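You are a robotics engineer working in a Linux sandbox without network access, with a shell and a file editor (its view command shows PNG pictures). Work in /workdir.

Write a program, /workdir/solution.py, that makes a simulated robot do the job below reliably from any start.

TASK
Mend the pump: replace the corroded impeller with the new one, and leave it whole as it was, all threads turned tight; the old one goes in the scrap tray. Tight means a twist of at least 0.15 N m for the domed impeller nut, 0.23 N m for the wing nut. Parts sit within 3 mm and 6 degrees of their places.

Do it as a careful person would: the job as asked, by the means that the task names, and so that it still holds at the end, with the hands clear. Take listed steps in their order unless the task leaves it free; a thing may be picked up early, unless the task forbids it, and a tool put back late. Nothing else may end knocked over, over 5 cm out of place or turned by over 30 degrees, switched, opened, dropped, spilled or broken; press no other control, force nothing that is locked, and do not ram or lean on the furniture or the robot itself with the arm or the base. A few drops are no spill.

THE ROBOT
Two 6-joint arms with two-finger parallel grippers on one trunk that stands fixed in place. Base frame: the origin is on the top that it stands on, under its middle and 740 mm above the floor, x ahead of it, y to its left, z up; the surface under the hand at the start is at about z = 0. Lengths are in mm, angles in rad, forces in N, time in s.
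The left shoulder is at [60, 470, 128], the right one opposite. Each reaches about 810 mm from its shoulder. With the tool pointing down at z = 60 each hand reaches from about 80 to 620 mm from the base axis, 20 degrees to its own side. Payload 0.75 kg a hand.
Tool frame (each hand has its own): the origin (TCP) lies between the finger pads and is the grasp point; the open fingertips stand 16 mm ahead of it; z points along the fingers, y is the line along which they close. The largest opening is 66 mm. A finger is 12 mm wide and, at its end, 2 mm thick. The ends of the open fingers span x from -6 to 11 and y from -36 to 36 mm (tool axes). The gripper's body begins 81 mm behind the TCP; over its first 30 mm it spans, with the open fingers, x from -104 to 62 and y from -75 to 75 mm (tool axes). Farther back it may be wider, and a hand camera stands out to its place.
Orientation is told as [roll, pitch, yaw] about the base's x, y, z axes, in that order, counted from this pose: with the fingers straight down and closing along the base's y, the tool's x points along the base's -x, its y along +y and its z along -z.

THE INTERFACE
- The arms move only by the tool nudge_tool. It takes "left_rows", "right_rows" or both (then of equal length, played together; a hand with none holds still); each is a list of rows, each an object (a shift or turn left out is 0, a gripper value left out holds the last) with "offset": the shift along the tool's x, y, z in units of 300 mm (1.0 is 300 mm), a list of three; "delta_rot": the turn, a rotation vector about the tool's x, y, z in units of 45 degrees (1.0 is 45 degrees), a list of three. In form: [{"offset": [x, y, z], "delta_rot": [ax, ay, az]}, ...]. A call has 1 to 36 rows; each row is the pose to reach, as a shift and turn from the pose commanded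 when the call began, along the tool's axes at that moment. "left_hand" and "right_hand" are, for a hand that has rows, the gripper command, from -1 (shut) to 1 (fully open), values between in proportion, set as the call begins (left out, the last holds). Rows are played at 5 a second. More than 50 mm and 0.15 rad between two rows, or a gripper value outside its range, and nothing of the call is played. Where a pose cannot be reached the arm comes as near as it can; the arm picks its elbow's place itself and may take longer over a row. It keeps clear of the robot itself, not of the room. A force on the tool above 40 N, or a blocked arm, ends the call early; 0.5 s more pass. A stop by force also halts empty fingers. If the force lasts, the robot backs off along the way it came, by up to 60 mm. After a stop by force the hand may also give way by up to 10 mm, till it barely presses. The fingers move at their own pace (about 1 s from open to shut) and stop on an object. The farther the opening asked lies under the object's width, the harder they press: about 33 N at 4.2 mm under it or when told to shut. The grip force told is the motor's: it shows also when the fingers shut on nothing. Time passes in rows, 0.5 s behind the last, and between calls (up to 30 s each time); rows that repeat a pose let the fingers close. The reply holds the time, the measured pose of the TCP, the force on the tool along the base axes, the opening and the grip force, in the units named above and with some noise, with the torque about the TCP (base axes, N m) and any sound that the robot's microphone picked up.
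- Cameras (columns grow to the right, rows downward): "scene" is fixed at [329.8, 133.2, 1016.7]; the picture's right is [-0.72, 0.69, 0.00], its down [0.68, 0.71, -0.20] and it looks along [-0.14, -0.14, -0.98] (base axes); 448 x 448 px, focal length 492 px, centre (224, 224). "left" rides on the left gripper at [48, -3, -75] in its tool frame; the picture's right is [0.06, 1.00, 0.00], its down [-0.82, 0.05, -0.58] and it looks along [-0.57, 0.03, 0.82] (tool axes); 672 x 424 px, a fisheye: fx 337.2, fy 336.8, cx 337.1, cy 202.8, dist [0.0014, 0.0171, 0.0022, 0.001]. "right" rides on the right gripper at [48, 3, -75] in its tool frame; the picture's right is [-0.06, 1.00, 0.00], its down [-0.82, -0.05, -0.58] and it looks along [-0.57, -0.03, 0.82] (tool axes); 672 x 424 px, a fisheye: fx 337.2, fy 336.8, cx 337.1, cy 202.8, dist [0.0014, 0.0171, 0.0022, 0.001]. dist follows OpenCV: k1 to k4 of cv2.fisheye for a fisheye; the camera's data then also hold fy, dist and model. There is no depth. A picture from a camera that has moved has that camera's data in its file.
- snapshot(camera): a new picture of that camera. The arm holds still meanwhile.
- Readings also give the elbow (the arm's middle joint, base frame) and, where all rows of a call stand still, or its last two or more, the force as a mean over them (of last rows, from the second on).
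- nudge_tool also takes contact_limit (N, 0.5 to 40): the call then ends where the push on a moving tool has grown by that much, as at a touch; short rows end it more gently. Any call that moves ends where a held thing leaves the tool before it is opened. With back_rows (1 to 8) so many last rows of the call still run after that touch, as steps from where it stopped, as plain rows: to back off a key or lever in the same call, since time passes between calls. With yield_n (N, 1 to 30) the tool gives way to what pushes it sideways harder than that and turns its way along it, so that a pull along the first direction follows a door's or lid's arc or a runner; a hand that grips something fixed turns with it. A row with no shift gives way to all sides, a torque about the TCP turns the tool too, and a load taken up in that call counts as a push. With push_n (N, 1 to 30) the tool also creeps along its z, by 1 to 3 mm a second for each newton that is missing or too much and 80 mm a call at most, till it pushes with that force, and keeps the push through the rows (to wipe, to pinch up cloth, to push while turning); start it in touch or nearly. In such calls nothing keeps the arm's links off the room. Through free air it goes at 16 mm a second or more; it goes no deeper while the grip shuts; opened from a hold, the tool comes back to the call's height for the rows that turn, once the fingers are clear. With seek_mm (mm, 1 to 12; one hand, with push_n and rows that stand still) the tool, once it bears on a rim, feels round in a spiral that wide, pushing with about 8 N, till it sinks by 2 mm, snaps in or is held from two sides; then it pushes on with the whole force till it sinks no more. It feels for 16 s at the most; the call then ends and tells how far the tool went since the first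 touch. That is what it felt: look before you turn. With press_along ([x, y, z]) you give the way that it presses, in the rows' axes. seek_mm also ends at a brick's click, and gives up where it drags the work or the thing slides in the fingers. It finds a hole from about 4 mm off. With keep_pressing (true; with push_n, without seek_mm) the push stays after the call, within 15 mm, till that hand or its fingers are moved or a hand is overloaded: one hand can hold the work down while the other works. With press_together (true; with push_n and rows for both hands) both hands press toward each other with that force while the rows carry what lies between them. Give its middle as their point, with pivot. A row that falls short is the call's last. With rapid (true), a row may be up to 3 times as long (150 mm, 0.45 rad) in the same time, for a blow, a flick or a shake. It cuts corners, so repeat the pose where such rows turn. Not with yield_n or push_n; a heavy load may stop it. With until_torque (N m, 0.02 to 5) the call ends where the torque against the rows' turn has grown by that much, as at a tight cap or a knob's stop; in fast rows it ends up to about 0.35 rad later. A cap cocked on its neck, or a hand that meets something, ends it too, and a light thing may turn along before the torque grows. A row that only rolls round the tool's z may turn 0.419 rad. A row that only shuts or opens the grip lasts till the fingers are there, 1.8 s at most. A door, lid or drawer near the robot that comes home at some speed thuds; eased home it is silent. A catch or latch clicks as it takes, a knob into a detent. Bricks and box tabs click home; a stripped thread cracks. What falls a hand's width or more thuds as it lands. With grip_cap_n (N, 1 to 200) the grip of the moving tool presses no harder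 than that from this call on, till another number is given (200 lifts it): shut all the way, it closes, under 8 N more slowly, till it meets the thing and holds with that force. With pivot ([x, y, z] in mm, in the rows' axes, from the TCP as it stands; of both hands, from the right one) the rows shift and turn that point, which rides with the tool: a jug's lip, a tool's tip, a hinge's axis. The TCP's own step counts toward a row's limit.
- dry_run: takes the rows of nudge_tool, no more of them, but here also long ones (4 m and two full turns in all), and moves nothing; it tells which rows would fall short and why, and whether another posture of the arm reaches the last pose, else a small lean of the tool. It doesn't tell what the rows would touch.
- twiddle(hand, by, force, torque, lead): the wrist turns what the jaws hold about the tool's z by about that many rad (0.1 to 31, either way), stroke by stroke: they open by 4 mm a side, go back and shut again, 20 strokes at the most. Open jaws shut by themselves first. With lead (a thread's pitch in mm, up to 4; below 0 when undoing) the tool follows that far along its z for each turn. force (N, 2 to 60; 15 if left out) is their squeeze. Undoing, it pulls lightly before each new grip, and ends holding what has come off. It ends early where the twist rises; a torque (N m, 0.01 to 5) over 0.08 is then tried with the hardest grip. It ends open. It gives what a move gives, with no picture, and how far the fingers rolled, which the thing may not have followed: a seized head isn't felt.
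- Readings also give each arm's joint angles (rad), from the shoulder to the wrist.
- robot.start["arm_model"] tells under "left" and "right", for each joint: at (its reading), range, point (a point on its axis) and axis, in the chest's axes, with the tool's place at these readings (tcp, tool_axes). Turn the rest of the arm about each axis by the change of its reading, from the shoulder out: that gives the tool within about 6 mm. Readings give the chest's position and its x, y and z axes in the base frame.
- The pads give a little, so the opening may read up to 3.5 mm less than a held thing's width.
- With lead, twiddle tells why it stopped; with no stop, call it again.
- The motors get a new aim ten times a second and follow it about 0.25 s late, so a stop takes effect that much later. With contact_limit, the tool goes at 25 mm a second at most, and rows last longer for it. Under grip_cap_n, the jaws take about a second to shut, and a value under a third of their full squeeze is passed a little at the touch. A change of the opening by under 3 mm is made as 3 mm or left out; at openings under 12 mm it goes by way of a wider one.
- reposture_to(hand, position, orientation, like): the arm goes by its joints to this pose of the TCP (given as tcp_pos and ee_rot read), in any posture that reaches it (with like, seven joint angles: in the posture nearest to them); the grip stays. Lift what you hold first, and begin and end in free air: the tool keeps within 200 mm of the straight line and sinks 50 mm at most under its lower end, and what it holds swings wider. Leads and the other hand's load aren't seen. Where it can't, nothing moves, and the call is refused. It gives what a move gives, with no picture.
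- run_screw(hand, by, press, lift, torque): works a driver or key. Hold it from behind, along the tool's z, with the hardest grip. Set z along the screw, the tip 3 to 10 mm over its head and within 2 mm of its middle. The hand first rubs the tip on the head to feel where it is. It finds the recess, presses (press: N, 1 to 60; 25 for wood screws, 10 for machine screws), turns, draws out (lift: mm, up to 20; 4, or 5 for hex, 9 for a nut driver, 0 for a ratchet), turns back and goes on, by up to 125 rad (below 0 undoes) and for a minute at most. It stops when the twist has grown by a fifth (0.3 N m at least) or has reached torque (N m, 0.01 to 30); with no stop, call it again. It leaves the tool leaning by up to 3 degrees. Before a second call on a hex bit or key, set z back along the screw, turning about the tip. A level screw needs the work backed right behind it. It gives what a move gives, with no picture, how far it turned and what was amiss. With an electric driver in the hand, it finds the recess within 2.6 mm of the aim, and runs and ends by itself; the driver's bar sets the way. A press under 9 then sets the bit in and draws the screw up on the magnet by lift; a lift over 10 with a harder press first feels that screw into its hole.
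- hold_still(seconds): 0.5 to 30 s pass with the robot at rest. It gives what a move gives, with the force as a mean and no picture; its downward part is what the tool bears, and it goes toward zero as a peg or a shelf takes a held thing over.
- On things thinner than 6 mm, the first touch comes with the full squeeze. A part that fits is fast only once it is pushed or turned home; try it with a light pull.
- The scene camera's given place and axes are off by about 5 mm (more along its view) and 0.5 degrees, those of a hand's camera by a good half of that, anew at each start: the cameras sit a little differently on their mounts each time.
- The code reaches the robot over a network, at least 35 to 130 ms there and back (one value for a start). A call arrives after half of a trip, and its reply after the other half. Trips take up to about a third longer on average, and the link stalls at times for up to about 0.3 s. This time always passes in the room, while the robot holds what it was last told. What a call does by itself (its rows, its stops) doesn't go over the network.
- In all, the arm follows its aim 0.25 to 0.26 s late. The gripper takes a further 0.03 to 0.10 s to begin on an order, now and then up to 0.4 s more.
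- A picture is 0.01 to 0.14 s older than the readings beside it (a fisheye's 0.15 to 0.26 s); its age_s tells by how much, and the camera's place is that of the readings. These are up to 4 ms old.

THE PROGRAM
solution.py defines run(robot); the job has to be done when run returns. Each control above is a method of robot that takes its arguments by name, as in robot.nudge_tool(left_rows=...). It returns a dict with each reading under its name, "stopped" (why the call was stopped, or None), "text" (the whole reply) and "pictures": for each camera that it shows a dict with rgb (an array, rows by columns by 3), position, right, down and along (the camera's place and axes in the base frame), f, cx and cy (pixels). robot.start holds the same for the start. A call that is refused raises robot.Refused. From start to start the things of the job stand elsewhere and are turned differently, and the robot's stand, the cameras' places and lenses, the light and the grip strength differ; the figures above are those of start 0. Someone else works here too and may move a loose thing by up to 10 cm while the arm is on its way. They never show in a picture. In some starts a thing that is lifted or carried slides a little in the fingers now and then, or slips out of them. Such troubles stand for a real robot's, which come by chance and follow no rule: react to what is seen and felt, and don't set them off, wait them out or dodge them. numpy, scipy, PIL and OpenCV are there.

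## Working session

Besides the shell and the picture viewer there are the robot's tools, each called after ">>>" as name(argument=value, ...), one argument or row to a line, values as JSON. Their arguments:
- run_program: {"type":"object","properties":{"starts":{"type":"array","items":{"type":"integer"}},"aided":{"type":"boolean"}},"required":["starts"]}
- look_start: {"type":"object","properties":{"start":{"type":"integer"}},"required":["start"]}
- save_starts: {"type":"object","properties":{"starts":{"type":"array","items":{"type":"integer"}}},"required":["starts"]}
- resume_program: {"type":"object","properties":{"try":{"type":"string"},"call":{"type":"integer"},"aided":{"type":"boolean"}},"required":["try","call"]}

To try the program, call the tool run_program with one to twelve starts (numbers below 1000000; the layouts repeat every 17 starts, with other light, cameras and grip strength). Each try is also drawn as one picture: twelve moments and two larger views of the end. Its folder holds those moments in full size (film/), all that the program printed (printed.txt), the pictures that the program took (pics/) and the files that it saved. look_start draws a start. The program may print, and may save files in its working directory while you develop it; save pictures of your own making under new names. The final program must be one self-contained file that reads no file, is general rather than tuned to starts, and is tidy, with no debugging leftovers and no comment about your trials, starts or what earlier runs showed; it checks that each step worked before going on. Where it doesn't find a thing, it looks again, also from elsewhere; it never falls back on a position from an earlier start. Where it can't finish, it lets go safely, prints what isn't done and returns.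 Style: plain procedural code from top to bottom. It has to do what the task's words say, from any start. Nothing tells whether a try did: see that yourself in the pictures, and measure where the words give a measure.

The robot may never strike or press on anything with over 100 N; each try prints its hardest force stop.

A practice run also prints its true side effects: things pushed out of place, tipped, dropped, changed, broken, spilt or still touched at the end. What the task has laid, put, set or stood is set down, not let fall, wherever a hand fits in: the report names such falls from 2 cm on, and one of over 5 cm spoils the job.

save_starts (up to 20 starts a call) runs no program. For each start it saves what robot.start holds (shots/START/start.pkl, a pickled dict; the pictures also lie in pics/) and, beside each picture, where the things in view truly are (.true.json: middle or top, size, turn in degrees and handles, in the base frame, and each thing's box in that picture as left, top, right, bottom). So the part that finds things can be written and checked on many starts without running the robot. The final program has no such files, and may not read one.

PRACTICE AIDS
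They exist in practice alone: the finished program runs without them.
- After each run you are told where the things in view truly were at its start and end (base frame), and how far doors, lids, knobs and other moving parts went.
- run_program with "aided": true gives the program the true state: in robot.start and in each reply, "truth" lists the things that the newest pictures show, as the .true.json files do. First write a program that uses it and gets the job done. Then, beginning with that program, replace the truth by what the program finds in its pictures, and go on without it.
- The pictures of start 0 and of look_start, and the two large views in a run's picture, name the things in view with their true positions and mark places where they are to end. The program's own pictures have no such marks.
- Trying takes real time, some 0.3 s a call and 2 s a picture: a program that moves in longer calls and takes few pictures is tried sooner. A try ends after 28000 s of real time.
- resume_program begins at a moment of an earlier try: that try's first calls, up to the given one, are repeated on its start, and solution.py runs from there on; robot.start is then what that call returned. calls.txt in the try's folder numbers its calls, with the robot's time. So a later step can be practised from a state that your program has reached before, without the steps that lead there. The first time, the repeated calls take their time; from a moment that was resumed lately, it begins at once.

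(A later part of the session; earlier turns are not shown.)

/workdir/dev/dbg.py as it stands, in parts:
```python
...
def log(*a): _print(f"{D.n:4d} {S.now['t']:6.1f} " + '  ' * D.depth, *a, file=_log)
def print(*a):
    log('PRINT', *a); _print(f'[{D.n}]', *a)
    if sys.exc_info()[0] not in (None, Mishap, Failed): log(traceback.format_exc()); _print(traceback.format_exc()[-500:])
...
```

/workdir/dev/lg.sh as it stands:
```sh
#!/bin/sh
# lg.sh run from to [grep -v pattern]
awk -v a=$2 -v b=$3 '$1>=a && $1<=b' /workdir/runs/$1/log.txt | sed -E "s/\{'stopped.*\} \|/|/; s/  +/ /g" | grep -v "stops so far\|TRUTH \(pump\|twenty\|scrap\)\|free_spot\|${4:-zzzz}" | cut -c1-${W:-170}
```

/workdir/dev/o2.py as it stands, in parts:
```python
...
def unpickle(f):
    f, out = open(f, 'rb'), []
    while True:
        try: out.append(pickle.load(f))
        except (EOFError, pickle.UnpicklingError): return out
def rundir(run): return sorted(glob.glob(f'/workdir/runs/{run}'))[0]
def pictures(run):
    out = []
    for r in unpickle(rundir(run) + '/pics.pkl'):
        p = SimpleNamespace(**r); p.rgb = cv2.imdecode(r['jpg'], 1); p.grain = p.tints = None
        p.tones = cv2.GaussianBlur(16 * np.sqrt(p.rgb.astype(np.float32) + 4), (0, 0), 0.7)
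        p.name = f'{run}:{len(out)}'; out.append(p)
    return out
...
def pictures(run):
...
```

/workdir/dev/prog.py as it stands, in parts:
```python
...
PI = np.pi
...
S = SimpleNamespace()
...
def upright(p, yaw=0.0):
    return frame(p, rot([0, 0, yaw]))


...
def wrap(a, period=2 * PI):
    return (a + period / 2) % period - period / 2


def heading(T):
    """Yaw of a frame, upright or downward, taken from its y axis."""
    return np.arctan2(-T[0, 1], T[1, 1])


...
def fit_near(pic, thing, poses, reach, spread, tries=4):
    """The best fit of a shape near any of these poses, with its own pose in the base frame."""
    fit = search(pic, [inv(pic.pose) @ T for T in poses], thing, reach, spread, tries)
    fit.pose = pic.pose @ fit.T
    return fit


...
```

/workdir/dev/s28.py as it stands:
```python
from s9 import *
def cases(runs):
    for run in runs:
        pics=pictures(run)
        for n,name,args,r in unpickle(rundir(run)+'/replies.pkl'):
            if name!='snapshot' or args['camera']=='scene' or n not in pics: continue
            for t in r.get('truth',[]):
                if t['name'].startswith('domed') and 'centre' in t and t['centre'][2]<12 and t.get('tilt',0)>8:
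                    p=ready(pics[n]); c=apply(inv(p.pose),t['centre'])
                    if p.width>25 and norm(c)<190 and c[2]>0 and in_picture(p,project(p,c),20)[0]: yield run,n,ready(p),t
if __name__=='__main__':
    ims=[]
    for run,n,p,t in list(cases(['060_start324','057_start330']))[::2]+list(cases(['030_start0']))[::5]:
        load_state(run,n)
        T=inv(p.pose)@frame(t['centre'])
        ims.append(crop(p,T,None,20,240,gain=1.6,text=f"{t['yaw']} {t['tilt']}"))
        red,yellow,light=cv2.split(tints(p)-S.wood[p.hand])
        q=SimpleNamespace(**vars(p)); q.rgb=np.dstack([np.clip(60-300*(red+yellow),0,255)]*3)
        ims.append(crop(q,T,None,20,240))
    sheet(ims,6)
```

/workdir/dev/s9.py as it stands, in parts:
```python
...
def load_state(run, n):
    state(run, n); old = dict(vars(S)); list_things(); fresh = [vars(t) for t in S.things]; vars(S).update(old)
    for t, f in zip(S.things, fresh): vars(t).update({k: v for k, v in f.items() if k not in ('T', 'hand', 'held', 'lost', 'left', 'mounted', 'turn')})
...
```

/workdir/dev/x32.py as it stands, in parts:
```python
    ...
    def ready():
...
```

```bash
cd /workdir/dev; grep "==== step" ../runs/101_start406/log.txt; W=190 ./lg.sh 101_start406 330 530 "fit \|shut_on\|trim" | cut -c1-170
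```

```text
   0    0.0  ======== step 0 survey cpu 1
  26   77.3  ======== step 1 lay_aside wing nut cpu 15
 126  256.2  ======== step 2 lay_aside wing nut cpu 18
 201  419.5  ======== step 3 lay_aside casing cpu 21
 226  460.1  ======== step 4 lay_aside domed nut cpu 24
 307  610.0  ======== step 5 scrap corroded impeller cpu 27
 338  654.9  ======== step 6 push_on new impeller cpu 30
 528  935.4  ======== step 7 screw_on domed nut cpu 48
 617 1099.0  ======== step 8 push_on casing cpu 51
 658 1158.6  ======== step 9 screw_on wing nut cpu 54
 755 1332.8  ======== step 10 screw_on wing nut cpu 60
 330 643.3 TRUTH corroded impeller (48.0, -178.0, 14.0, -119.0, 0)
 330 644.8 - press right 4.50 => None | r [ 45.1 -176.5 33.7] yaw 44.7 lean 20.4 q6 1.41 F [-0.7, -4.4, 15.6] T [-0.11, 0.01, -0.06] w 22.4 g 33.3
 330 644.8 > release corroded impeller
 331 644.8 TRUTH corroded impeller (48.0, -177.0, 14.0, -119.0, 0)
 334 649.1 TRUTH shaft seal (160.0, 70.0, 103.0, -89.0, 0)
 334 649.1 - see_loose pic334 corroded impeller => True 
 336 650.6 - travel left [310. 399.5 320. ] yaw -0.0 lean 0.0 => None | l [311. 399.8 320.4] yaw -0.2 lean 0.4 q6 0.28 F [-1.4, 1.3, -1.1] T [-0.04, 0.03, -0.04] w 35.0 g
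 337 654.9 - travel right [ 310. -399.5 320. ] yaw -0.0 lean 0.0 => None | r [ 309.7 -399.1 320.6] yaw 1.7 lean 2.3 q6 0.22 F [-1.2, 1.3, -2.0] T [-0.02, -0.02, 0.01] w 4
 338 654.9 ======== step 6 push_on new impeller cpu 30
 338 654.9 - plan new impeller left None => [ns, 3.23] 
 338 654.9 - plan new impeller right None => [ns, 2.02] 
 338 654.9 > take new impeller right ns
 339 663.7 - travel right [212.4 -76.5 78.2] yaw 171.4 lean 20.6 42 => None | r [204.3 -74. 79.2] yaw 172.4 lean 19.2 q6 -2.05 F [-0.1, 0.1, 1.6] T [-0.05, 0.02, 0.0] w 4
 340 663.7 - keyed_side pic340 [196.8 -75.9 -1.5] yaw 6.9 lean 1.1 => [196.8 -75.9 -1.5] yaw 6.9 lean 1.1 
 340 663.7 - see_loose pic340 new impeller => True 
 341 665.6 - travel right [204.5 -77. 44.2] yaw 171.9 lean 20.6 42 => None | r [206.5 -75.7 43.8] yaw 171.7 lean 20.8 q6 -2.11 F [0.6, 0.0, 0.2] T [-0.04, 0.0, -0.03] w 4
 342 665.6 - keyed_side pic342 [197.9 -76. -1.3] yaw 9.7 lean 0.7 => [197.9 -76. -1.3] yaw 9.7 lean 0.7 
 342 665.6 - see_loose pic342 new impeller => True 
 346 669.7 TRUTH new impeller (197.0, -76.0, 10.0, 7.0, 0)
 349 672.8 TRUTH new impeller (197.0, -74.0, 10.0, 9.0, 0)
 350 673.9 TRUTH new impeller (201.0, -77.0, 10.0, 34.0, 0)
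 352 675.5 TRUTH new impeller (214.0, -78.0, 49.0, 34.0, 1)
 352 677.8 - target_now new impeller None => [161.9 71.4 107. ] yaw -90.2 lean 0.0 
 352 677.8 > line_up new impeller <lambda> 142.00
 353 677.8 TRUTH new impeller (158.0, 64.0, 167.0, -66.0, 0)
 353 684.2 - travel right [161.8 69.9 183.3] yaw 75.0 lean 20.6 => None | r [160.9 68.3 185.8] yaw 74.7 lean 20.5 q6 0.09 F [0.6, 0.2, -0.3] T [0.02, 0.02, 0.01] w 22.4 g
 354 684.2 - keyed_side pic354 [159.8 65.6 156.1] yaw -88.4 lean 0.4 => [159.8 65.6 156.1] yaw -28.4 lean 0.4 
 355 684.2 TRUTH new impeller (160.0, 71.0, 150.0, -128.0, 0)
 355 688.5 - travel right [164.6 72. 174.6] yaw 12.9 lean 20.4 => None | r [165.2 72.9 168.4] yaw 13.2 lean 20.2 q6 1.24 F [1.3, 4.7, -0.4] T [-0.06, 0.05, 0.02] w 22.4 g
 356 688.5 - keyed_side pic356 [162.1 72.3 138.6] yaw -89.2 lean 0.3 => [162.1 72.3 138.6] yaw -89.2 lean 0.3 
 357 688.5 TRUTH new impeller (160.0, 70.0, 151.0, -129.0, 1)
 357 690.1 < line_up => None [ 0.2 -0.4 33.6] yaw 0.2 lean 0.2
 358 690.1 TRUTH new impeller (160.0, 71.0, 140.0, -129.0, 1)
 359 691.7 TRUTH new impeller (160.0, 70.0, 140.0, -129.0, 0)
 360 692.8 TRUTH new impeller (160.0, 70.0, 135.0, -129.0, 0)
 361 694.4 TRUTH new impeller (160.0, 70.0, 131.0, -129.0, 1)
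 363 697.8 TRUTH new impeller (160.0, 69.0, 131.0, -129.0, 2)
 363 699.8 - press right 7 => None | r [164.5 70.6 150.3] yaw 11.9 lean 21.2 q6 1.31 F [0.0, -1.2, 7.1] T [-0.09, 0.02, 0.05] w 22.4 g 33.8
 364 699.8 - keyed_side pic364 [161.6 70.5 120.6] yaw -91.3 lean 1.3 => [161.6 70.5 120.6] yaw -91.3 lean 1.3 
 365 699.8 TRUTH new impeller (160.0, 70.0, 158.0, -129.0, 1)
 365 702.6 > line_up new impeller <lambda> 142.00
 366 702.6 TRUTH new impeller (158.0, 70.0, 168.0, -128.0, 1)
 366 703.9 - travel right [164.2 71.6 183.7] yaw 13.0 lean 20.5 => None | r [162.7 71.2 187.8] yaw 13.3 lean 20.4 q6 1.23 F [0.4, -5.6, -2.8] T [0.04, -0.04, -0.05] w 22.
 367 703.9 TRUTH new impeller (158.0, 70.0, 168.0, -128.0, 0)
 367 703.9 - keyed_side pic367 [159.8 70.5 158.5] yaw -91.7 lean 0.7 => [159.8 70.5 158.5] yaw -91.7 lean 0.7 
 368 703.9 TRUTH new impeller (161.0, 72.0, 151.0, -126.0, 1)
 368 705.4 - travel right [164.4 71.5 174.4] yaw 14.7 lean 20.9 => None | r [164.8 73.1 170.2] yaw 14.8 lean 20.9 q6 1.22 F [0.2, 5.5, -0.7] T [-0.02, 0.03, 0.0] w 22.4 g
 369 705.4 - keyed_side pic369 [162.5 72. 141.1] yaw -91.0 lean 0.4 => [162.5 72. 141.1] yaw -91.0 lean 0.4 
 370 705.4 TRUTH new impeller (161.0, 71.0, 151.0, -126.0, 1)
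 371 707.0 TRUTH new impeller (161.0, 68.0, 150.0, -126.0, 1)
 372 708.0 TRUTH new impeller (160.0, 69.0, 150.0, -125.0, 1)
 373 709.1 TRUTH new impeller (160.0, 70.0, 150.0, -125.0, 1)
 373 710.2 < line_up => None [ 0.6 0.3 32.5] yaw 0.4 lean 0.2
 374 710.2 TRUTH new impeller (160.0, 69.0, 140.0, -125.0, 1)
 377 713.9 TRUTH new impeller (161.0, 70.0, 138.0, -125.0, 1)
 378 715.0 TRUTH new impeller (160.0, 70.0, 131.0, -125.0, 1)
 380 718.3 TRUTH new impeller (160.0, 69.0, 131.0, -126.0, 2)
 380 720.3 - press right 7 => None | r [164. 70.6 150.1] yaw 15.5 lean 21.4 q6 1.26 F [-1.2, -1.9, 8.6] T [-0.08, 0.03, 0.04] w 22.4 g 32.8
 381 720.3 - keyed_side pic381 [161.5 70.5 120.6] yaw -91.0 lean 1.9 => [161.5 70.5 120.6] yaw -91.0 lean 1.9 
 382 720.3 TRUTH new impeller (161.0, 68.0, 147.0, -126.0, 1)
 382 723.2 > line_up new impeller <lambda> 142.00
 383 723.2 TRUTH new impeller (159.0, 68.0, 163.0, -121.0, 1)
 383 724.7 - travel right [164. 71.1 183.7] yaw 19.6 lean 20.7 => None | r [163.1 70. 182. ] yaw 19.5 lean 20.4 q6 1.13 F [0.6, -0.7, -2.3] T [-0.01, -0.02, 0.0] w 22.4 g
 384 724.7 - keyed_side pic384 [160.4 68.9 152.6] yaw -87.5 lean 0.6 => [160.4 68.9 152.6] yaw -87.5 lean 0.6 
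 385 724.7 TRUTH new impeller (161.0, 70.0, 154.0, -121.0, 1)
 385 726.4 - travel right [164.2 71.1 174.3] yaw 20.1 lean 21.0 => None | r [165.5 71.3 173.4] yaw 19.9 lean 21.2 q6 1.14 F [-0.1, 4.5, -0.5] T [0.0, 0.04, 0.02] w 22.4 g
 386 726.4 TRUTH new impeller (162.0, 70.0, 154.0, -121.0, 1)
 386 726.4 - keyed_side pic386 [162.7 70.2 144. ] yaw -87.3 lean 0.3 => [162.7 70.2 144. ] yaw -87.3 lean 0.3 
 387 726.4 TRUTH new impeller (161.0, 68.0, 152.0, -121.0, 1)
 388 727.9 TRUTH new impeller (160.0, 70.0, 152.0, -121.0, 1)
 389 728.9 TRUTH new impeller (160.0, 68.0, 152.0, -121.0, 1)
 390 730.0 TRUTH new impeller (159.0, 70.0, 152.0, -121.0, 1)
 390 731.0 < line_up => None [ 0.2 -0.5 34.6] yaw 3.5 lean 0.5
 391 731.0 TRUTH new impeller (159.0, 70.0, 141.0, -120.0, 1)
 392 732.9 TRUTH new impeller (159.0, 69.0, 141.0, -120.0, 1)
 393 734.0 TRUTH new impeller (159.0, 69.0, 140.0, -120.0, 1)
 394 735.0 TRUTH new impeller (161.0, 68.0, 141.0, -121.0, 1)
 395 736.1 TRUTH new impeller (160.0, 67.0, 140.0, -121.0, 1)
 396 737.2 TRUTH new impeller (160.0, 70.0, 140.0, -121.0, 1)
 397 738.2 TRUTH new impeller (160.0, 70.0, 134.0, -121.0, 1)
 398 739.9 TRUTH new impeller (160.0, 70.0, 130.0, -121.0, 1)
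 399 743.3 - press right 7 => None | r [164. 71.1 149.7] yaw 20.3 lean 21.4 q6 1.17 F [-1.8, -1.2, 9.2] T [-0.29, 0.09, 0.02] w 22.4 g 32.4
 400 743.3 - keyed_side pic400 [161.6 70.7 120.1] yaw -87.0 lean 0.7 => [161.6 70.7 120.1] yaw -87.0 lean 0.7 
 401 743.3 TRUTH new impeller (160.0, 70.0, 160.0, -121.0, 2)
 401 746.4 > line_up new impeller <lambda> 142.00
 402 746.4 TRUTH new impeller (159.0, 71.0, 168.0, -127.0, 1)
 402 747.9 - travel right [163.9 72.1 183.8] yaw 13.6 lean 21.1 => None | r [163.4 72.3 187.1] yaw 13.6 lean 21.4 q6 1.23 F [-0.1, -2.0, -1.9] T [-0.02, -0.01, -0.01] w 2
 403 747.9 - keyed_side pic403 [160.8 72. 157.7] yaw -93.5 lean 0.5 => [160.8 72. 157.7] yaw -93.5 lean 0.5 
 404 747.9 TRUTH new impeller (159.0, 72.0, 153.0, -127.0, 1)
 404 749.4 - travel right [164.2 72.3 174.4] yaw 13.3 lean 21.0 => None | r [163.7 72.7 172.4] yaw 13.5 lean 21.0 q6 1.24 F [0.9, 2.1, 0.5] T [-0.04, -0.05, 0.02] w 22.4 
 405 749.4 - keyed_side pic405 [160.7 72.2 143.1] yaw -94.2 lean 0.4 => [160.7 72.2 143.1] yaw -94.2 lean 0.4 
 406 749.4 TRUTH new impeller (159.0, 71.0, 151.0, -127.0, 1)
 406 751.0 < line_up => None [-1. -0.5 33.7] yaw -3.5 lean 0.3
 407 751.0 TRUTH new impeller (160.0, 70.0, 137.0, -127.0, 1)
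 409 753.7 TRUTH new impeller (160.0, 71.0, 138.0, -127.0, 1)
 410 754.8 TRUTH new impeller (160.0, 71.0, 135.0, -127.0, 1)
 411 756.4 TRUTH new impeller (160.0, 70.0, 135.0, -127.0, 1)
 411 758.1 - press right 7 => None | r [163.8 71.7 153.8] yaw 13.8 lean 21.4 q6 1.27 F [-1.6, -0.4, 7.9] T [-0.21, 0.08, 0.0] w 22.4 g 32.8
 412 758.1 - keyed_side pic412 [161.4 71.1 124.2] yaw -93.1 lean 0.9 => [161.4 71.1 124.2] yaw -93.1 lean 0.9 
 413 758.1 TRUTH new impeller (160.0, 70.0, 159.0, -127.0, 1)
 413 760.7 > line_up new impeller <lambda> 142.00
 414 760.7 TRUTH new impeller (162.0, 70.0, 167.0, -131.0, 0)
 414 761.8 - travel right [164.7 71.4 183.8] yaw 9.8 lean 20.7 => None | r [165.8 71.2 186.4] yaw 10.0 lean 20.4 q6 1.27 F [-0.4, -3.0, -3.2] T [0.01, -0.02, 0.0] w 22.4 
 415 761.8 - keyed_side pic415 [163. 70.7 157. ] yaw -96.0 lean 0.5 => [163. 70.7 157. ] yaw -96.0 lean 0.5 
 416 761.8 TRUTH new impeller (161.0, 71.0, 153.0, -132.0, 1)
 416 763.4 - travel right [165. 71.2 174.4] yaw 8.8 lean 20.9 => None | r [165.7 71.8 172.5] yaw 8.7 lean 20.9 q6 1.31 F [0.3, 3.2, -0.8] T [0.03, 0.02, 0.02] w 22.4 g 32
 417 763.4 - keyed_side pic417 [162.9 71.3 143.1] yaw -98.1 lean 0.2 => [162.9 71.3 143.1] yaw -98.1 lean 0.2 
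 418 763.4 TRUTH new impeller (161.0, 71.0, 151.0, -132.0, 1)
 419 764.9 TRUTH new impeller (160.0, 68.0, 151.0, -132.0, 1)
 420 766.0 TRUTH new impeller (160.0, 70.0, 151.0, -131.0, 1)
 420 767.0 < line_up => None [ 0.1 0.2 33.4] yaw -6.8 lean 0.3
 421 767.0 TRUTH new impeller (161.0, 69.0, 139.0, -132.0, 1)
 422 768.7 TRUTH new impeller (160.0, 71.0, 138.0, -131.0, 1)
 423 769.7 TRUTH new impeller (161.0, 70.0, 138.0, -132.0, 1)
 424 770.8 TRUTH new impeller (160.0, 71.0, 138.0, -132.0, 1)
 425 771.8 TRUTH new impeller (160.0, 70.0, 131.0, -132.0, 1)
 426 773.5 TRUTH new impeller (160.0, 69.0, 131.0, -132.0, 2)
 427 775.1 TRUTH new impeller (160.0, 69.0, 131.0, -131.0, 2)
 427 777.2 - press right 7 => None | r [163.7 70.1 149.8] yaw 9.7 lean 21.8 q6 1.35 F [-1.6, -2.3, 8.5] T [-0.14, 0.11, 0.01] w 22.4 g 33.0
 428 777.2 - keyed_side pic428 [161.3 70.3 120.3] yaw -97.1 lean 1.7 => [161.3 70.3 120.3] yaw -97.1 lean 1.7 
 429 777.2 TRUTH new impeller (160.0, 67.0, 151.0, -132.0, 1)
 429 780.2 > line_up new impeller <lambda> 142.00
 430 780.2 TRUTH new impeller (158.0, 69.0, 164.0, -118.0, 1)
 430 782.7 - travel right [163. 71.7 183.8] yaw 23.4 lean 21.0 => None | r [162. 70.4 183. ] yaw 23.5 lean 20.7 q6 1.08 F [0.5, 4.4, -0.1] T [-0.01, 0.02, 0.0] w 22.4 g 3
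 431 782.7 - keyed_side pic431 [159.2 69.4 153.7] yaw -83.7 lean 0.5 => [159.2 69.4 153.7] yaw -83.7 lean 0.5 
 432 782.7 TRUTH new impeller (159.0, 69.0, 155.0, -118.0, 1)
 432 784.3 - travel right [163.2 71.8 174.5] yaw 23.8 lean 21.3 => None | r [163.1 70.9 174.1] yaw 23.5 lean 21.5 q6 1.09 F [-0.3, 4.8, -0.1] T [-0.05, 0.01, 0.01] w 22.4
 433 784.3 - keyed_side pic433 [160.5 69.8 144.6] yaw -83.5 lean 0.2 => [160.5 69.8 144.6] yaw -83.5 lean 0.2 
 434 784.3 TRUTH new impeller (159.0, 70.0, 152.0, -117.0, 1)
 434 786.0 < line_up => None [ 0.1 -0.8 34.6] yaw 6.8 lean 0.0
 435 786.0 TRUTH new impeller (159.0, 69.0, 138.0, -118.0, 2)
 437 788.9 TRUTH new impeller (159.0, 71.0, 139.0, -117.0, 2)
 438 790.0 TRUTH new impeller (160.0, 70.0, 131.0, -118.0, 2)
 439 791.6 TRUTH new impeller (160.0, 70.0, 130.0, -118.0, 2)
 439 793.3 - press right 7 => None | r [163.4 71.2 149.6] yaw 23.5 lean 22.3 q6 1.13 F [0.0, -2.3, 8.2] T [-0.29, 0.05, -0.06] w 22.4 g 32.4
 440 793.3 - keyed_side pic440 [161.4 70.3 120. ] yaw -83.7 lean 1.1 => [161.4 70.3 120. ] yaw -83.7 lean 1.1 
 441 793.3 TRUTH new impeller (160.0, 70.0, 163.0, -118.0, 2)
 441 796.3 > put_aside new impeller [right, left]
 441 796.3 - target_now new impeller [ 190. -110. 0.] => [ 190. -110. 0.] yaw -90.0 lean 0.0 
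 441 796.3 > hover new impeller [ 190. -110. 0.] yaw -90.0 lean 0.0 60
 442 796.3 TRUTH new impeller (189.0, -110.0, 77.0, -124.0, 2)
 442 800.2 - travel right [ 192.3 -109.1 89.7] yaw 17.1 lean 21.3 => None | r [ 191.4 -108.7 95.5] yaw 16.9 lean 21.9 q6 1.32 F [0.2, -0.2, 0.0] T [-0.01, 0.03, -0.02] w 
 443 800.2 - keyed_side pic443 [ 188.7 -108.9 66. ] yaw -89.9 lean 0.9 => [ 188.7 -108.9 66. ] yaw -149.9 lean 0.9 
 443 800.2 PRINT Mishap: the new impeller has slid in the fingers.
 443 800.2 > back_off
 444 800.2 TRUTH new impeller (190.0, -112.0, 126.0, -124.0, 2)
 444 803.5 - target_now new impeller None => [161.5 70.7 107. ] yaw -90.3 lean 0.0 
 444 803.5 > line_up new impeller <lambda> 142.00
 445 803.5 TRUTH new impeller (162.0, 71.0, 159.0, -64.0, 1)
 445 808.1 - travel right [162. 73.2 183.5] yaw 76.5 lean 21.3 => None | r [165. 73.9 178.3] yaw 77.1 lean 20.8 q6 0.03 F [1.0, -0.4, 0.2] T [-0.03, -0.01, 0.04] w 22.4 g
 446 808.1 - keyed_side pic446 [163.7 71.1 148.7] yaw -89.8 lean 0.2 => [163.7 71.1 148.7] yaw -89.8 lean 0.2 
 447 808.1 TRUTH new impeller (160.0, 71.0, 158.0, -65.0, 0)
 447 809.6 - travel right [162.2 73.4 174.7] yaw 76.6 lean 20.7 => None | r [163.1 74. 176.7] yaw 76.6 lean 20.6 q6 0.04 F [0.4, 3.4, -0.8] T [0.0, -0.03, 0.05] w 22.4 g 
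 448 809.6 TRUTH new impeller (160.0, 70.0, 157.0, -65.0, 0)
 448 809.6 - keyed_side pic448 [161.7 70.5 146.9] yaw -91.1 lean 0.1 => [161.7 70.5 146.9] yaw -91.1 lean 0.1 
 449 809.6 TRUTH new impeller (158.0, 68.0, 151.0, -64.0, 0)
 450 811.5 TRUTH new impeller (159.0, 70.0, 152.0, -63.0, 1)
 451 813.7 < line_up => None [-0.4 -0.3 34.3] yaw 0.2 lean 0.6
 452 813.7 TRUTH new impeller (159.0, 70.0, 143.0, -64.0, 1)
 453 815.5 TRUTH new impeller (160.0, 68.0, 140.0, -64.0, 1)
 454 816.6 TRUTH new impeller (159.0, 69.0, 140.0, -64.0, 0)
 455 817.6 TRUTH new impeller (160.0, 70.0, 140.0, -64.0, 1)
 456 818.7 TRUTH new impeller (160.0, 70.0, 133.0, -64.0, 1)
 457 820.3 TRUTH new impeller (160.0, 70.0, 130.0, -64.0, 5)
 458 822.0 TRUTH new impeller (160.0, 71.0, 129.0, -64.0, 7)
 458 823.7 - press right 7 => None | r [162.7 75.3 148.6] yaw 77.3 lean 21.8 q6 0.03 F [-1.2, -1.8, 9.5] T [-0.2, 0.03, 0.03] w 22.4 g 33.4
 459 823.7 - keyed_side pic459 [161.1 70.9 119.2] yaw -91.3 lean 6.8 => [161.1 70.9 119.2] yaw 88.7 lean 6.8 
 460 823.7 TRUTH new impeller (160.0, 69.0, 154.0, -64.0, 7)
 460 826.8 > line_up new impeller <lambda> 142.00
 460 826.8 PRINT Mishap: the right hand finds no clear way to [161. 70. 184.].
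 460 826.8 > back_off
 461 826.8 TRUTH new impeller (159.0, 68.0, 169.0, -64.0, 7)
 461 828.9 - target_now new impeller None => None 
 461 828.9 > put_aside new impeller [right, left]
 461 828.9 - target_now new impeller [ 190. -110. 0.] => [ 190. -110. 0.] yaw 30.0 lean 0.0 
 461 828.9 > hover new impeller [ 190. -110. 0.] yaw 30.0 lean 0.0 60
 462 828.9 TRUTH new impeller (189.0, -111.0, 72.0, -123.0, 1)
 462 833.9 - travel right [ 191.1 -109.7 89.9] yaw 18.6 lean 28.5 => None | r [ 190.7 -109.3 91.1] yaw 18.3 lean 28.7 q6 1.48 F [0.1, 0.3, -0.6] T [-0.05, 0.03, 0.0] w 22
 463 833.9 - keyed_side pic463 [ 188.9 -109.4 61.7] yaw 27.5 lean 0.7 => [ 188.9 -109.4 61.7] yaw -92.5 lean 0.7 
 463 833.9 PRINT Mishap: the new impeller has slid in the fingers.
 463 833.9 > back_off
 464 833.9 TRUTH new impeller (188.0, -114.0, 120.0, -123.0, 1)
 464 837.1 - target_now new impeller None => None 
 464 837.1 > put_aside new impeller [right, left]
 464 837.1 - target_now new impeller [ 190. -110. 0.] => [ 190. -110. 0.] yaw -90.0 lean 0.0 
 464 837.1 > hover new impeller [ 190. -110. 0.] yaw -90.0 lean 0.0 60
 465 837.1 TRUTH new impeller (189.0, -113.0, 72.0, -121.0, 1)
 465 839.2 - travel right [ 191.2 -109.4 89.8] yaw 20.7 lean 28.8 => None | r [ 190.6 -110.6 91.6] yaw 20.8 lean 28.8 q6 1.43 F [0.0, 1.1, 0.2] T [-0.06, 0.01, 0.01] w 22
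 466 839.2 - keyed_side pic466 [ 189.5 -111.1 61.5] yaw -90.2 lean 0.0 => [ 189.5 -111.1 61.5] yaw -90.2 lean 0.0 
 466 839.2 > set_down new impeller [ 190. -110. 0.] yaw -90.0 lean 0.0
 466 839.2 > hover new impeller [ 190. -110. 0.] yaw -90.0 lean 0.0 14
 467 839.2 TRUTH new impeller (192.0, -111.0, 25.0, -121.0, 1)
 467 841.5 - travel right [ 191.2 -109.4 43.9] yaw 21.1 lean 28.8 => None | r [ 193.4 -109. 44.6] yaw 20.8 lean 28.8 q6 1.56 F [0.1, 1.0, -0.5] T [-0.04, -0.01, 0.01] w 2
 468 841.5 - keyed_side pic468 [ 191.5 -109.5 15.1] yaw -93.6 lean 0.6 => [ 191.5 -109.5 15.1] yaw -93.6 lean 0.6 
 469 841.5 TRUTH new impeller (191.0, -112.0, 14.0, -117.0, 0)
 470 843.3 TRUTH new impeller (191.0, -112.0, 10.0, -117.0, 0)
 471 844.8 TRUTH new impeller (192.0, -111.0, 10.0, -117.0, 0)
 471 846.2 - press right 4.50 => None | r [ 193.3 -108.3 29. ] yaw 24.2 lean 28.9 q6 1.56 F [-2.4, -1.8, 9.3] T [-0.25, 0.03, -0.04] w 22.4 g 33.1
 471 846.2 > release new impeller
 472 846.2 TRUTH new impeller (192.0, -111.0, 10.0, -118.0, 0)
 473 847.3 TRUTH new impeller (193.0, -111.0, 10.0, -118.0, 0)
 475 850.6 - keyed_side pic475 [ 192.5 -108.7 -0.1] yaw -88.4 lean 0.9 => [ 192.5 -108.7 -0.1] yaw -88.4 lean 0.9 
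 475 850.6 - see_loose pic475 new impeller => True 
 475 850.6 - plan new impeller left None => [ns, 2.85] 
 475 850.6 - plan new impeller right None => [ns, 2.14] 
 475 850.6 > take new impeller left ns
 476 855.6 - travel right [ 310. -399.5 320. ] yaw -0.0 lean 0.0 => None | r [ 309.9 -398.2 315.3] yaw 0.3 lean 1.2 q6 0.25 F [-1.0, 0.1, -0.1] T [-0.02, -0.02, -0.05] w 
 477 855.6 TRUTH new impeller (186.0, -173.0, 10.0, -118.0, 0)
 477 860.7 - travel left [182.1 -92. 77.4] yaw -58.4 lean 20.6 42 => None | l [174.2 -93.1 75.1] yaw -59.1 lean 20.7 q6 0.48 F [0.3, 0.4, 0.9] T [0.04, 0.01, 0.0] w 41.8 
 478 860.7 TRUTH new impeller (184.0, -194.0, 10.0, -118.0, 0)
 478 860.7 - see_loose pic478 new impeller => False 
 478 860.7 PRINT Mishap: the new impeller is not where it was.
 478 860.7 > back_off
 480 865.5 > hunt new impeller
 481 870.4 - travel left [310. 399.5 320. ] yaw -0.0 lean 0.0 => None | l [311.2 400.3 321.3] yaw 0.1 lean 1.4 q6 0.28 F [-1.4, 0.2, -1.9] T [-0.04, -0.06, 0.06] w 54.0 g
 482 871.5 - travel right [ 310. -399.5 320. ] yaw -0.0 lean 0.0 => None | r [ 310.3 -400.1 318.9] yaw -0.1 lean 0.2 q6 0.26 F [-1.3, 0.0, -1.6] T [0.04, -0.03, 0.02] w 4
 483 871.5 - newcomers new impeller => [[191.4 -75.5 10. ], [ 177.3 -191.5 10. ]] 
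 483 871.5 > inspect new impeller
 484 876.5 - travel right [191.4 -75.5 68. ] yaw -60.0 lean 0.0 42 => None | r [188.2 -72.6 71.8] yaw -59.3 lean 1.3 q6 2.30 F [0.1, 0.0, 0.8] T [0.0, 0.01, 0.03] w 42.2 
 485 876.5 - see_loose pic485 new impeller => False 
 485 876.5 > inspect new impeller
 486 880.7 - travel right [ 177.3 -191.5 68. ] yaw -0.0 lean 0.0 42 => None | r [ 179. -188.8 70.4] yaw 0.1 lean 0.7 q6 1.15 F [0.4, 2.0, 0.1] T [0.03, 0.02, -0.03] w 42.
 487 880.7 - keyed_side pic487 [ 182.2 -192. 1.3] yaw 2.5 lean 0.7 => [ 182.2 -192. 1.3] yaw -117.5 lean 0.7 
 487 880.7 - see_loose pic487 new impeller => True 
 487 880.7 - plan new impeller left None => [None, inf] 
 487 880.7 - plan new impeller right None => [ns, 3.25] 
 487 880.7 > take new impeller right ns
 488 883.5 - travel right [ 172.7 -192.4 81.1] yaw 2.5 lean 11.5 42 => None | r [ 173.3 -192.9 81.6] yaw 2.3 lean 11.6 q6 1.38 F [0.5, 1.8, -0.3] T [-0.03, 0.03, -0.01] w
 489 883.5 - keyed_side pic489 [ 182. -191.7 1.6] yaw -117.6 lean 0.4 => [ 182. -191.7 1.6] yaw -117.6 lean 0.4 
 489 883.5 - see_loose pic489 new impeller => True 
 490 885.4 - travel right [ 179.1 -191.9 48.1] yaw 2.4 lean 11.5 42 => None | r [ 179. -192. 44.9] yaw 2.4 lean 11.4 q6 1.40 F [-0.2, 0.4, 1.4] T [-0.02, 0.0, -0.02] w 42
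 491 885.4 - keyed_side pic491 [ 182.1 -191.8 1.2] yaw -117.3 lean 0.3 => [ 182.1 -191.8 1.2] yaw -117.3 lean 0.3 
 491 885.4 - see_loose pic491 new impeller => True 
 498 893.2 - keyed_side pic498 [ 182.5 -192.1 0.8] yaw -118.2 lean 0.4 => [ 182.5 -192.1 0.8] yaw -118.2 lean 0.4 
 499 893.2 TRUTH new impeller (175.0, -196.0, 54.0, -119.0, 0)
 499 895.5 - target_now new impeller None => [161.5 70.7 107. ] yaw -90.3 lean 0.0 
 499 895.5 > line_up new impeller <lambda> 142.00
 500 895.5 TRUTH new impeller (159.0, 73.0, 155.0, -90.0, 1)
 500 899.7 - travel right [161. 70.7 184. ] yaw 30.1 lean 11.7 => None | r [159.2 73.8 176. ] yaw 30.3 lean 11.1 q6 0.89 F [0.9, 4.7, 0.2] T [-0.03, 0.0, 0.0] w 22.0 g 33
 501 899.7 - keyed_side pic501 [159.7 73.6 145.3] yaw -90.5 lean 1.2 => [159.7 73.6 145.3] yaw -90.5 lean 1.2 
 502 899.7 TRUTH new impeller (159.0, 70.0, 152.0, -90.0, 0)
 502 901.4 - travel right [160.7 70.4 175.6] yaw 30.5 lean 11.7 => None | r [159.4 70.7 172.5] yaw 30.2 lean 11.7 q6 0.90 F [0.0, 5.2, 0.9] T [-0.06, 0.02, 0.03] w 22.0 g
 503 901.4 - keyed_side pic503 [160.5 70.9 141.8] yaw -90.7 lean 0.6 => [160.5 70.9 141.8] yaw -90.7 lean 0.6 
 504 901.4 TRUTH new impeller (161.0, 69.0, 151.0, -90.0, 0)
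 505 902.9 TRUTH new impeller (161.0, 68.0, 152.0, -90.0, 0)
 506 904.0 TRUTH new impeller (160.0, 69.0, 152.0, -90.0, 0)
 507 905.0 TRUTH new impeller (161.0, 70.0, 151.0, -90.0, 1)
 508 906.1 TRUTH new impeller (161.0, 70.0, 152.0, -90.0, 1)
 508 907.1 < line_up => None [-0. 1. 34.4] yaw 0.0 lean 0.6
 509 907.1 TRUTH new impeller (161.0, 68.0, 136.0, -90.0, 0)
 510 909.0 TRUTH new impeller (159.0, 70.0, 143.0, -90.0, 1)
 511 910.1 TRUTH new impeller (159.0, 69.0, 142.0, -90.0, 1)
 512 911.1 TRUTH new impeller (160.0, 70.0, 143.0, -90.0, 2)
 513 912.2 TRUTH new impeller (159.0, 68.0, 143.0, -90.0, 1)
 514 913.2 TRUTH new impeller (160.0, 70.0, 142.0, -90.0, 1)
 515 914.3 TRUTH new impeller (160.0, 69.0, 135.0, -90.0, 1)
 516 915.9 TRUTH new impeller (160.0, 70.0, 130.0, -90.0, 2)
 517 917.6 TRUTH new impeller (160.0, 70.0, 125.0, -90.0, 2)
 518 919.3 TRUTH new impeller (160.0, 70.0, 121.0, -90.0, 2)
 519 921.0 TRUTH shaft seal (160.0, 70.0, 103.0, -89.0, 1)
 519 921.0 TRUTH new impeller (160.0, 70.0, 117.0, -90.0, 2)
 520 922.6 TRUTH new impeller (160.0, 70.0, 117.0, -90.0, 1)
 520 924.3 - press right 7 => None | r [160.6 70.1 137.7] yaw 30.8 lean 13.1 q6 0.92 F [-0.1, 1.7, 8.9] T [-0.11, 0.0, 0.03] w 22.0 g 33.1
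 521 924.3 - keyed_side pic521 [161.2 71.5 107.3] yaw -89.3 lean 1.6 => [161.2 71.5 107.3] yaw -89.3 lean 1.6 
 521 924.3 > release new impeller
 523 925.8 TRUTH new impeller (160.0, 70.0, 117.0, -90.0, 0)
 525 929.5 - back_on_pump pic525 new impeller => True 
 526 930.8 - travel left [310. 399.5 320. ] yaw -0.0 lean 0.0 => None | l [309.1 399.6 320.6] yaw -0.4 lean 0.3 q6 0.28 F [2.1, 0.0, 1.3] T [-0.01, -0.03, -0.03] w 54.0 g
 527 935.4 - travel right [ 310. -399.5 320. ] yaw -0.0 lean 0.0 => None | r [ 309.3 -402.7 321.8] yaw -0.1 lean 1.3 q6 0.24 F [-1.1, 0.6, -1.7] T [0.03, -0.04, -0.01] w 
 528 935.4 ======== step 7 screw_on domed nut cpu 48
 528 935.4 - plan domed nut left None => [ns, 1.08] 
 528 935.4 > take domed nut left ns
 529 939.2 - travel left [189.7 270.6 70.2] yaw 15.0 lean 0.0 35 => None | l [190.3 269. 71.2] yaw 14.5 lean 0.4 q6 1.27 F [0.7, -0.2, 1.3] T [0.01, -0.02, -0.03] w 35.0 
 530 939.2 - see_loose pic530 domed nut => True 
 530 939.2 PRINT Mishap: the domed nut lies otherwise than it seemed.
 530 939.2 > back_off
```

```bash
cd /workdir/dev; W=190 ./lg.sh 101_start406 341 357 "fit [WCD]" | cut -c1-190; python - <<'E'
from s28 import *
np.set_printoptions(precision=1, suppress=True, linewidth=200)
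for n,name,a,r in unpickle(rundir('101_start406')+'/replies.pkl'):
    if 343<=n<=351: print(n,name,len(a.get('right_rows',[])), r.get('right_tcp_pos'), r.get('right_ee_rot'), r.get('right_wrist_force'), r.get('right_width'))
E
python - <<'E'
import glob,re
import numpy as np
rows=[]
for f in sorted(glob.glob('/workdir/runs/0[69][1789]_*/log.txt')+glob.glob('/workdir/runs/101_*/log.txt')):
    L=open(f).read().split('\n')
    try: a=max(i for i,l in enumerate(L) if '> run_down domed' in l); b=next(i for i in range(a,len(L)) if '==== step' in L[i])
    except Exception: continue
    t=[float(re.findall(r'[-\d.]+',l.split('(')[1])[3]) for l in L[:a] if 'TRUTH domed' in l][-1]
    e=[float(re.findall(r'[-\d.]+',l.split('(')[1])[3]) for l in L[a:b] if 'TRUTH domed' in l][-1]
    k=next(i for i in range(a,b) if 'tighten_dome' in L[i]); idle=float(L[k].split()[-1])
    tw=[float(l.split('=> ')[1].split()[0]) for l in L[k:b] if 'stroke' in l]
    rows.append((f.split('/')[3], (t+180-e+180)%360-180, idle, tw))
for r in sorted(rows,key=lambda r:max(r[3])-r[2])[:14]: print(r)
print(np.percentile([r[1] for r in rows],[0,5,25,50,75,95,100]), len(rows))
E
```

```text
 341 665.6 - travel right [204.5 -77. 44.2] yaw 171.9 lean 20.6 42 => None | r [206.5 -75.7 43.8] yaw 171.7 lean 20.8 q6 -2.11 F [0.6, 0.0, 0.2] T [-0.04, 0.0, -0.03] w 42.2 g 0.1
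 342 665.6 fit IMPELLER pic342 score 0.00 n 0 [ 46.3 -174.5 5.6] yaw -116.7 lean 0.0 off [ 0. 0. 0. -0. 0. -0.]
 342 665.6 fit IMPELLER pic342 score 0.56 n 316 [197.9 -76. -1.3] yaw 9.7 lean 0.7 off [ 0.9 -0.3 0.2 0.7 -0.2 2.8]
 342 665.6 - keyed_side pic342 [197.9 -76. -1.3] yaw 9.7 lean 0.7 => [197.9 -76. -1.3] yaw 9.7 lean 0.7 
 342 665.6 - see_loose pic342 new impeller => True 
 346 669.7 TRUTH new impeller (197.0, -76.0, 10.0, 7.0, 0)
 349 672.8 TRUTH new impeller (197.0, -74.0, 10.0, 9.0, 0)
 349 673.9 - trim right [199.8 -76.3 29.4] yaw 174.7 lean 20.6 1.00 => None | miss [-0.8 -0.9 1.8 -0.1 0.2 -0. ]
 350 673.9 TRUTH new impeller (201.0, -77.0, 10.0, 34.0, 0)
 350 675.5 - shut_on right 22.30 2.50 => None r [199.4 -76. 28.1] yaw 174.9 lean 20.6 q6 -2.15 F [-0.7, -0.7, -0.3] T [0.03, 0.0, -0.01] w 22.4 g 32.7
 351 675.5 fit IMPELLER pic351 score 0.38 n 250 [201.8 -77.1 -1.6] yaw 7.9 lean 0.2 off [ 3.9 -0.9 -0.3 -0.2 0. -1.9]
 351 675.5 fit IMPELLER pic351 score 0.39 n 250 [201.9 -77. -1.5] yaw 9.5 lean 0.4 off 
 352 675.5 TRUTH new impeller (214.0, -78.0, 49.0, 34.0, 1)
 352 677.8 - target_now new impeller None => [161.9 71.4 107. ] yaw -90.2 lean 0.0 
 352 677.8 > line_up new impeller <lambda> 142.00
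 353 677.8 TRUTH new impeller (158.0, 64.0, 167.0, -66.0, 0)
 353 684.2 - travel right [161.8 69.9 183.3] yaw 75.0 lean 20.6 => None | r [160.9 68.3 185.8] yaw 74.7 lean 20.5 q6 0.09 F [0.6, 0.2, -0.3] T [0.02, 0.02, 0.01] w 22.4 g 33.3
 354 684.2 fit IMPELLER pic354 score 0.46 n 247 [159.8 65.6 156.1] yaw -88.4 lean 0.4 off [ 4.2 -0.8 -0.3 0.2 0.1 2.1]
 354 684.2 fit IMPELLER pic354 score 0.46 n 248 [159.8 65.5 156.3] yaw -88.0 lean 0.6 off 
 354 684.2 - keyed_side pic354 [159.8 65.6 156.1] yaw -88.4 lean 0.4 => [159.8 65.6 156.1] yaw -28.4 lean 0.4 
 354 684.2 fit pump pic354 score 0.69 n 104 [162.2 71.1 0.3] yaw -90.1 lean 0.1 off [0.5 0.3 0.3 0. 0.1 0.1]
 355 684.2 TRUTH new impeller (160.0, 71.0, 150.0, -128.0, 0)
 355 688.5 - travel right [164.6 72. 174.6] yaw 12.9 lean 20.4 => None | r [165.2 72.9 168.4] yaw 13.2 lean 20.2 q6 1.24 F [1.3, 4.7, -0.4] T [-0.06, 0.05, 0.02] w 22.4 g 32.3
 356 688.5 fit IMPELLER pic356 score 0.43 n 250 [162.1 72.3 138.6] yaw -89.2 lean 0.3 off [ 0.1 -0. 0.1 -0.1 0.3 0.6]
 356 688.5 fit IMPELLER pic356 score 0.44 n 247 [162.1 72.2 138.3] yaw -85.1 lean 1.0 off 
 356 688.5 - keyed_side pic356 [162.1 72.3 138.6] yaw -89.2 lean 0.3 => [162.1 72.3 138.6] yaw -89.2 lean 0.3 
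 356 688.5 fit pump pic356 score 0.76 n 167 [161.7 71.2 -1.4] yaw -90.3 lean 0.1 off [ 0.1 -0.3 -1.4 0.1 -0.1 -0.2]
 357 688.5 TRUTH new impeller (160.0, 70.0, 151.0, -129.0, 1)
 357 690.1 - trim right [164.4 71.5 171.5] yaw 12.2 lean 20.5 2.50 [12.9 -0.1 26.7] => None | miss [ 0.4 0.2 1.4 0.2 0.1 -0.2]
 357 690.1 < line_up => None [ 0.2 -0.4 33.6] yaw 0.2 lean 0.2
343 nudge_tool 5 [199.8, -74.5, 29.9] [-0.003, -0.337, 3.082] [0.1, 0.2, 1.0] 42.2
344 nudge_tool 2 [198.0, -75.3, 30.0] [-0.002, -0.345, 3.086] [0.7, 0.7, 1.2] 42.2
345 nudge_tool 2 [197.8, -76.2, 28.6] [0.0, -0.344, 3.086] [0.9, 0.7, 0.7] 42.2
346 nudge_tool 2 [198.2, -76.0, 27.9] [-0.002, -0.34, 3.086] [0.7, 1.0, -0.4] 42.2
347 nudge_tool 2 [197.8, -75.8, 28.0] [-0.002, -0.34, 3.086] [0.5, 0.0, 0.0] 42.2
348 nudge_tool 2 [197.8, -75.8, 28.1] [-0.004, -0.34, 3.086] [0.0, 1.4, -0.9] 42.2
349 nudge_tool 2 [199.3, -74.0, 28.7] [-0.012, -0.333, 3.087] [1.0, 2.7, -0.8] 42.2
350 nudge_tool 5 [198.2, -74.6, 29.1] [-0.009, -0.335, 3.089] [-0.7, -0.7, -0.3] 22.4
351 snapshot 0 None None None None
('101_start408', 14.0, 0.04, [0.19, 0.17, 0.19, 0.19, 0.19, 0.2, 0.2, 0.18, 0.16, 0.12])
('097_start368', 15.0, 0.06, [0.23, 0.19, 0.15, 0.2, 0.19, 0.2, 0.24, 0.17, 0.19, 0.21])
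('098_start383', 15.0, 0.04, [0.16, 0.19, 0.19, 0.22, 0.18, 0.22, 0.2, 0.17, 0.21])
('099_start384', 18.0, 0.04, [0.16, 0.22, 0.21, 0.21])
('067_start352', 15.0, 0.04, [0.22, 0.19, 0.23, 0.23])
('067_start358', 15.0, 0.04, [0.21, 0.2, 0.23, 0.18, 0.21])
('098_start372', 14.0, 0.04, [0.23, 0.2, 0.23, 0.21])
('098_start377', 14.0, 0.05, [0.18, 0.22, 0.22, 0.14, 0.24])
('098_start382', 15.0, 0.03, [0.22, 0.21, 0.19, 0.21])
('099_start386', 13.0, 0.05, [0.19, 0.22, 0.24, 0.24])
('099_start391', 15.0, 0.04, [0.17, 0.15, 0.15, 0.16, 0.23, 0.18, 0.15, 0.14, 0.16, 0.18])
('101_start410', 13.0, 0.03, [0.21, 0.22, 0.21, 0.2])
('067_start348', 15.0, 0.04, [0.17, 0.19, 0.18, 0.18, 0.22, 0.22, 0.24])
('067_start349', 13.0, 0.04, [0.24, 0.21, 0.18, 0.24])
[11.   12.   13.   14.   15.   17.55 18.  ] 70
```

```bash
cd /workdir/dev; python - <<'E'
import glob,re
import numpy as np
P=[]
for f in sorted(glob.glob('/workdir/runs/0[69][1789]_*/log.txt')+glob.glob('/workdir/runs/101_*/log.txt')):
    L=open(f).read().split('\n')
    try: a=max(i for i,l in enumerate(L) if '> run_down domed' in l); k=next(i for i in range(a,len(L)) if 'tighten_dome' in L[i])
    except Exception: continue
    yaw=lambda l: float(re.findall(r'[-\d.]+',l.split('(')[1])[3])
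    t=[yaw(l) for l in L[:a] if 'TRUTH domed' in l][-1]; idle=float(L[k].split()[-1])
    for l in L[a:k]:
        if 'TRUTH domed' in l: e=yaw(l)
        if 'stroke' in l and float(l.split('left ')[1].split('pi')[0])<0.3: P.append(((t+180-e+180)%360-180, float(l.split('=> ')[1].split()[0])-idle))
P=np.array(P)
for lo in range(-30,16,3):
    m=(P[:,0]>=lo)&(P[:,0]<lo+3)
    if m.any(): print(lo, m.sum(), P[m,0].mean().round(1), P[m,1].mean().round(3), P[m,1].std().round(3))
E
cat > s50.py <<'E'
from s28 import *
import sys
np.set_printoptions(precision=1, suppress=True, linewidth=200)
runs = [r.split('/')[-1] for r in sorted(glob.glob('/workdir/runs/101_*') + glob.glob('/workdir/runs/099_*') + glob.glob('/workdir/runs/098_*'))][int(sys.argv[1])::2]
for run in runs:
    pics = pictures(run); st = {s[1]: s for s in unpickle(rundir(run) + '/states.pkl')}
    if 7 not in st: continue
    load_state(run, st[7][0]); part = S.new
    fits = {}
    for n, name, T, edges, score in unpickle(rundir(run) + '/fits.pkl'):
        if name == 'IMPELLER': fits.setdefault(n, T)
    out = []
    for n, name, args, r in unpickle(rundir(run) + '/replies.pkl'):
        if name != 'snapshot' or not st[6][0] < n < st[7][0] or n not in pics or args['camera'] == 'scene' or not 20 < pics[n].width < 25: continue
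        t = [t for t in r.get('truth', []) if t['name'] == 'new impeller']
        if not t or n not in fits: continue
        p = ready(pics[n]); T = p.pose @ fits[n]
        a = fit_near(p, part.shape, [T], 12, [2, 2, 2, 0.02, 0.02, 0.06], 2)
        b = fit_near(p, part.shape, [T @ upright([0, 0, 0], x) for x in np.arange(-3, 3) * PI / 18], 12, [2, 2, 2, 0.02, 0.02, 0.06], 4)
        err = lambda f: wrap(np.degrees(heading(f.pose)) - t[0]['yaw'], 60)
        out.append(f'{err(a):.0f}/{err(b):.0f}' + (f'({a.score:.2f},{b.score:.2f})' if max(abs(err(a)), abs(err(b))) > 4 else ''))
    print(run, *out, flush=True)
E
(python s50.py 0 > /tmp/a.txt & python s50.py 1 > /tmp/b.txt; wait); sort /tmp/a.txt /tmp/b.txt
```

```text
-30 11 -29.5 0.014 0.024
-27 14 -25.8 -0.001 0.012
-24 5 -23.0 -0.01 0.014
-18 2 -16.5 0.01 0.01
-15 4 -13.5 0.018 0.013
-12 18 -10.4 0.022 0.017
-9 26 -8.2 0.03 0.015
-6 30 -4.6 0.048 0.026
-3 35 -2.1 0.061 0.027
0 10 1.1 0.106 0.019
3 12 3.8 0.132 0.022
6 3 6.0 0.153 0.005
9 28 10.4 0.193 0.025
12 24 12.5 0.182 0.043
15 5 15.2 0.216 0.074
098_start372 3/3 0/0 0/0 1/1 1/2 3/3 4/4(0.57,0.57) 3/2 1/1 1/1 4/1
098_start373 1/1 -0/-0 1/0 2/2
098_start374 0/0 0/0 -0/-0 -1/-1
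098_start375 1/1 1/1 2/2 2/2
098_start376 -1/-1 -1/-1 -1/-1 -1/-1
098_start377 0/0 -1/-1 0/0 2/2
098_start378 -0/-0 1/1 1/1 1/1
098_start379 0/0 1/1 1/1 1/1
098_start380 0/0 0/0 -0/-0 1/1
098_start381 3/3 3/3 3/3 3/3
098_start382 0/0 0/0 -0/-0 -0/-0
098_start383 0/0 0/0 0/0 1/1
099_start384 1/1 0/0 1/1 -0/-0 -0/-0
099_start385 -0/0 -1/-1 -0/-0 -0/-0 -0/-0
099_start386 2/2 1/1 1/1 1/1 3/3
099_start387 1/1 0/0 0/0 1/1
099_start388 -0/-0 1/1 1/1 1/1
099_start389 3/-6(0.57,0.57) 1/1 0/0 1/1
099_start390 2/2 3/3 2/1 0/1
099_start391 2/2 0/0 -0/-0 1/1
099_start392 1/2 1/1 1/1 1/1 0/0 -0/-0 1/1
099_start393 -1/-1 -0/-0 -1/-1 -1/-1
099_start394 -0/-0 -0/-0 -1/-1 -0/-0
099_start398 2/2 2/2 2/2 3/3
101_start400 1/1 1/1 1/1 1/1
101_start401 0/0 0/0 -0/-0 0/0
101_start402 1/1 0/0 0/0 -0/-0
101_start403 3/3 1/1 1/1 1/1
101_start404 1/1 1/1 1/1 1/1
101_start405 0/0 0/0 1/1 1/1
101_start406 -27/1(0.39,0.49) -22/1(0.47,0.56) -21/1(0.43,0.51) -24/0(0.41,0.51) -24/2(0.45,0.52) -25/1(0.42,0.52) -26/1(0.40,0.52) -27/1(0.47,0.53) -26/2(0.43,0.53) -26/1(0.41,0.52) -26/1(0.44,0.54) -27/0(0.42,0.52) -29/0(0.40,0.51) -25/1(0.46,0.54) -26/1(0.43,0.54) -26/0(0.43,0.54) -26/2(0.43,0.54) -26/2(0.43,0.52) -26/2(0.42,0.50) -26/1(0.44,0.55) -26/2(0.45,0.54) -28/2(0.47,0.54) -24/-4(0.33,0.36) 30/-0(0.43,0.50) -29/1(0.45,0.52) -29/3(0.40,0.48) -0/-0 -1/-1 -1/-1 1/1
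101_start407 1/1 -1/-1 -1/-1 -1/-1
101_start408 0/0 1/1 0/0 1/1
101_start409 1/1 1/1 1/1 2/2
101_start410 -2/-2 -2/-2 -2/-2 -1/-1
101_start411 0/1 0/0 -0/-0 1/1
```

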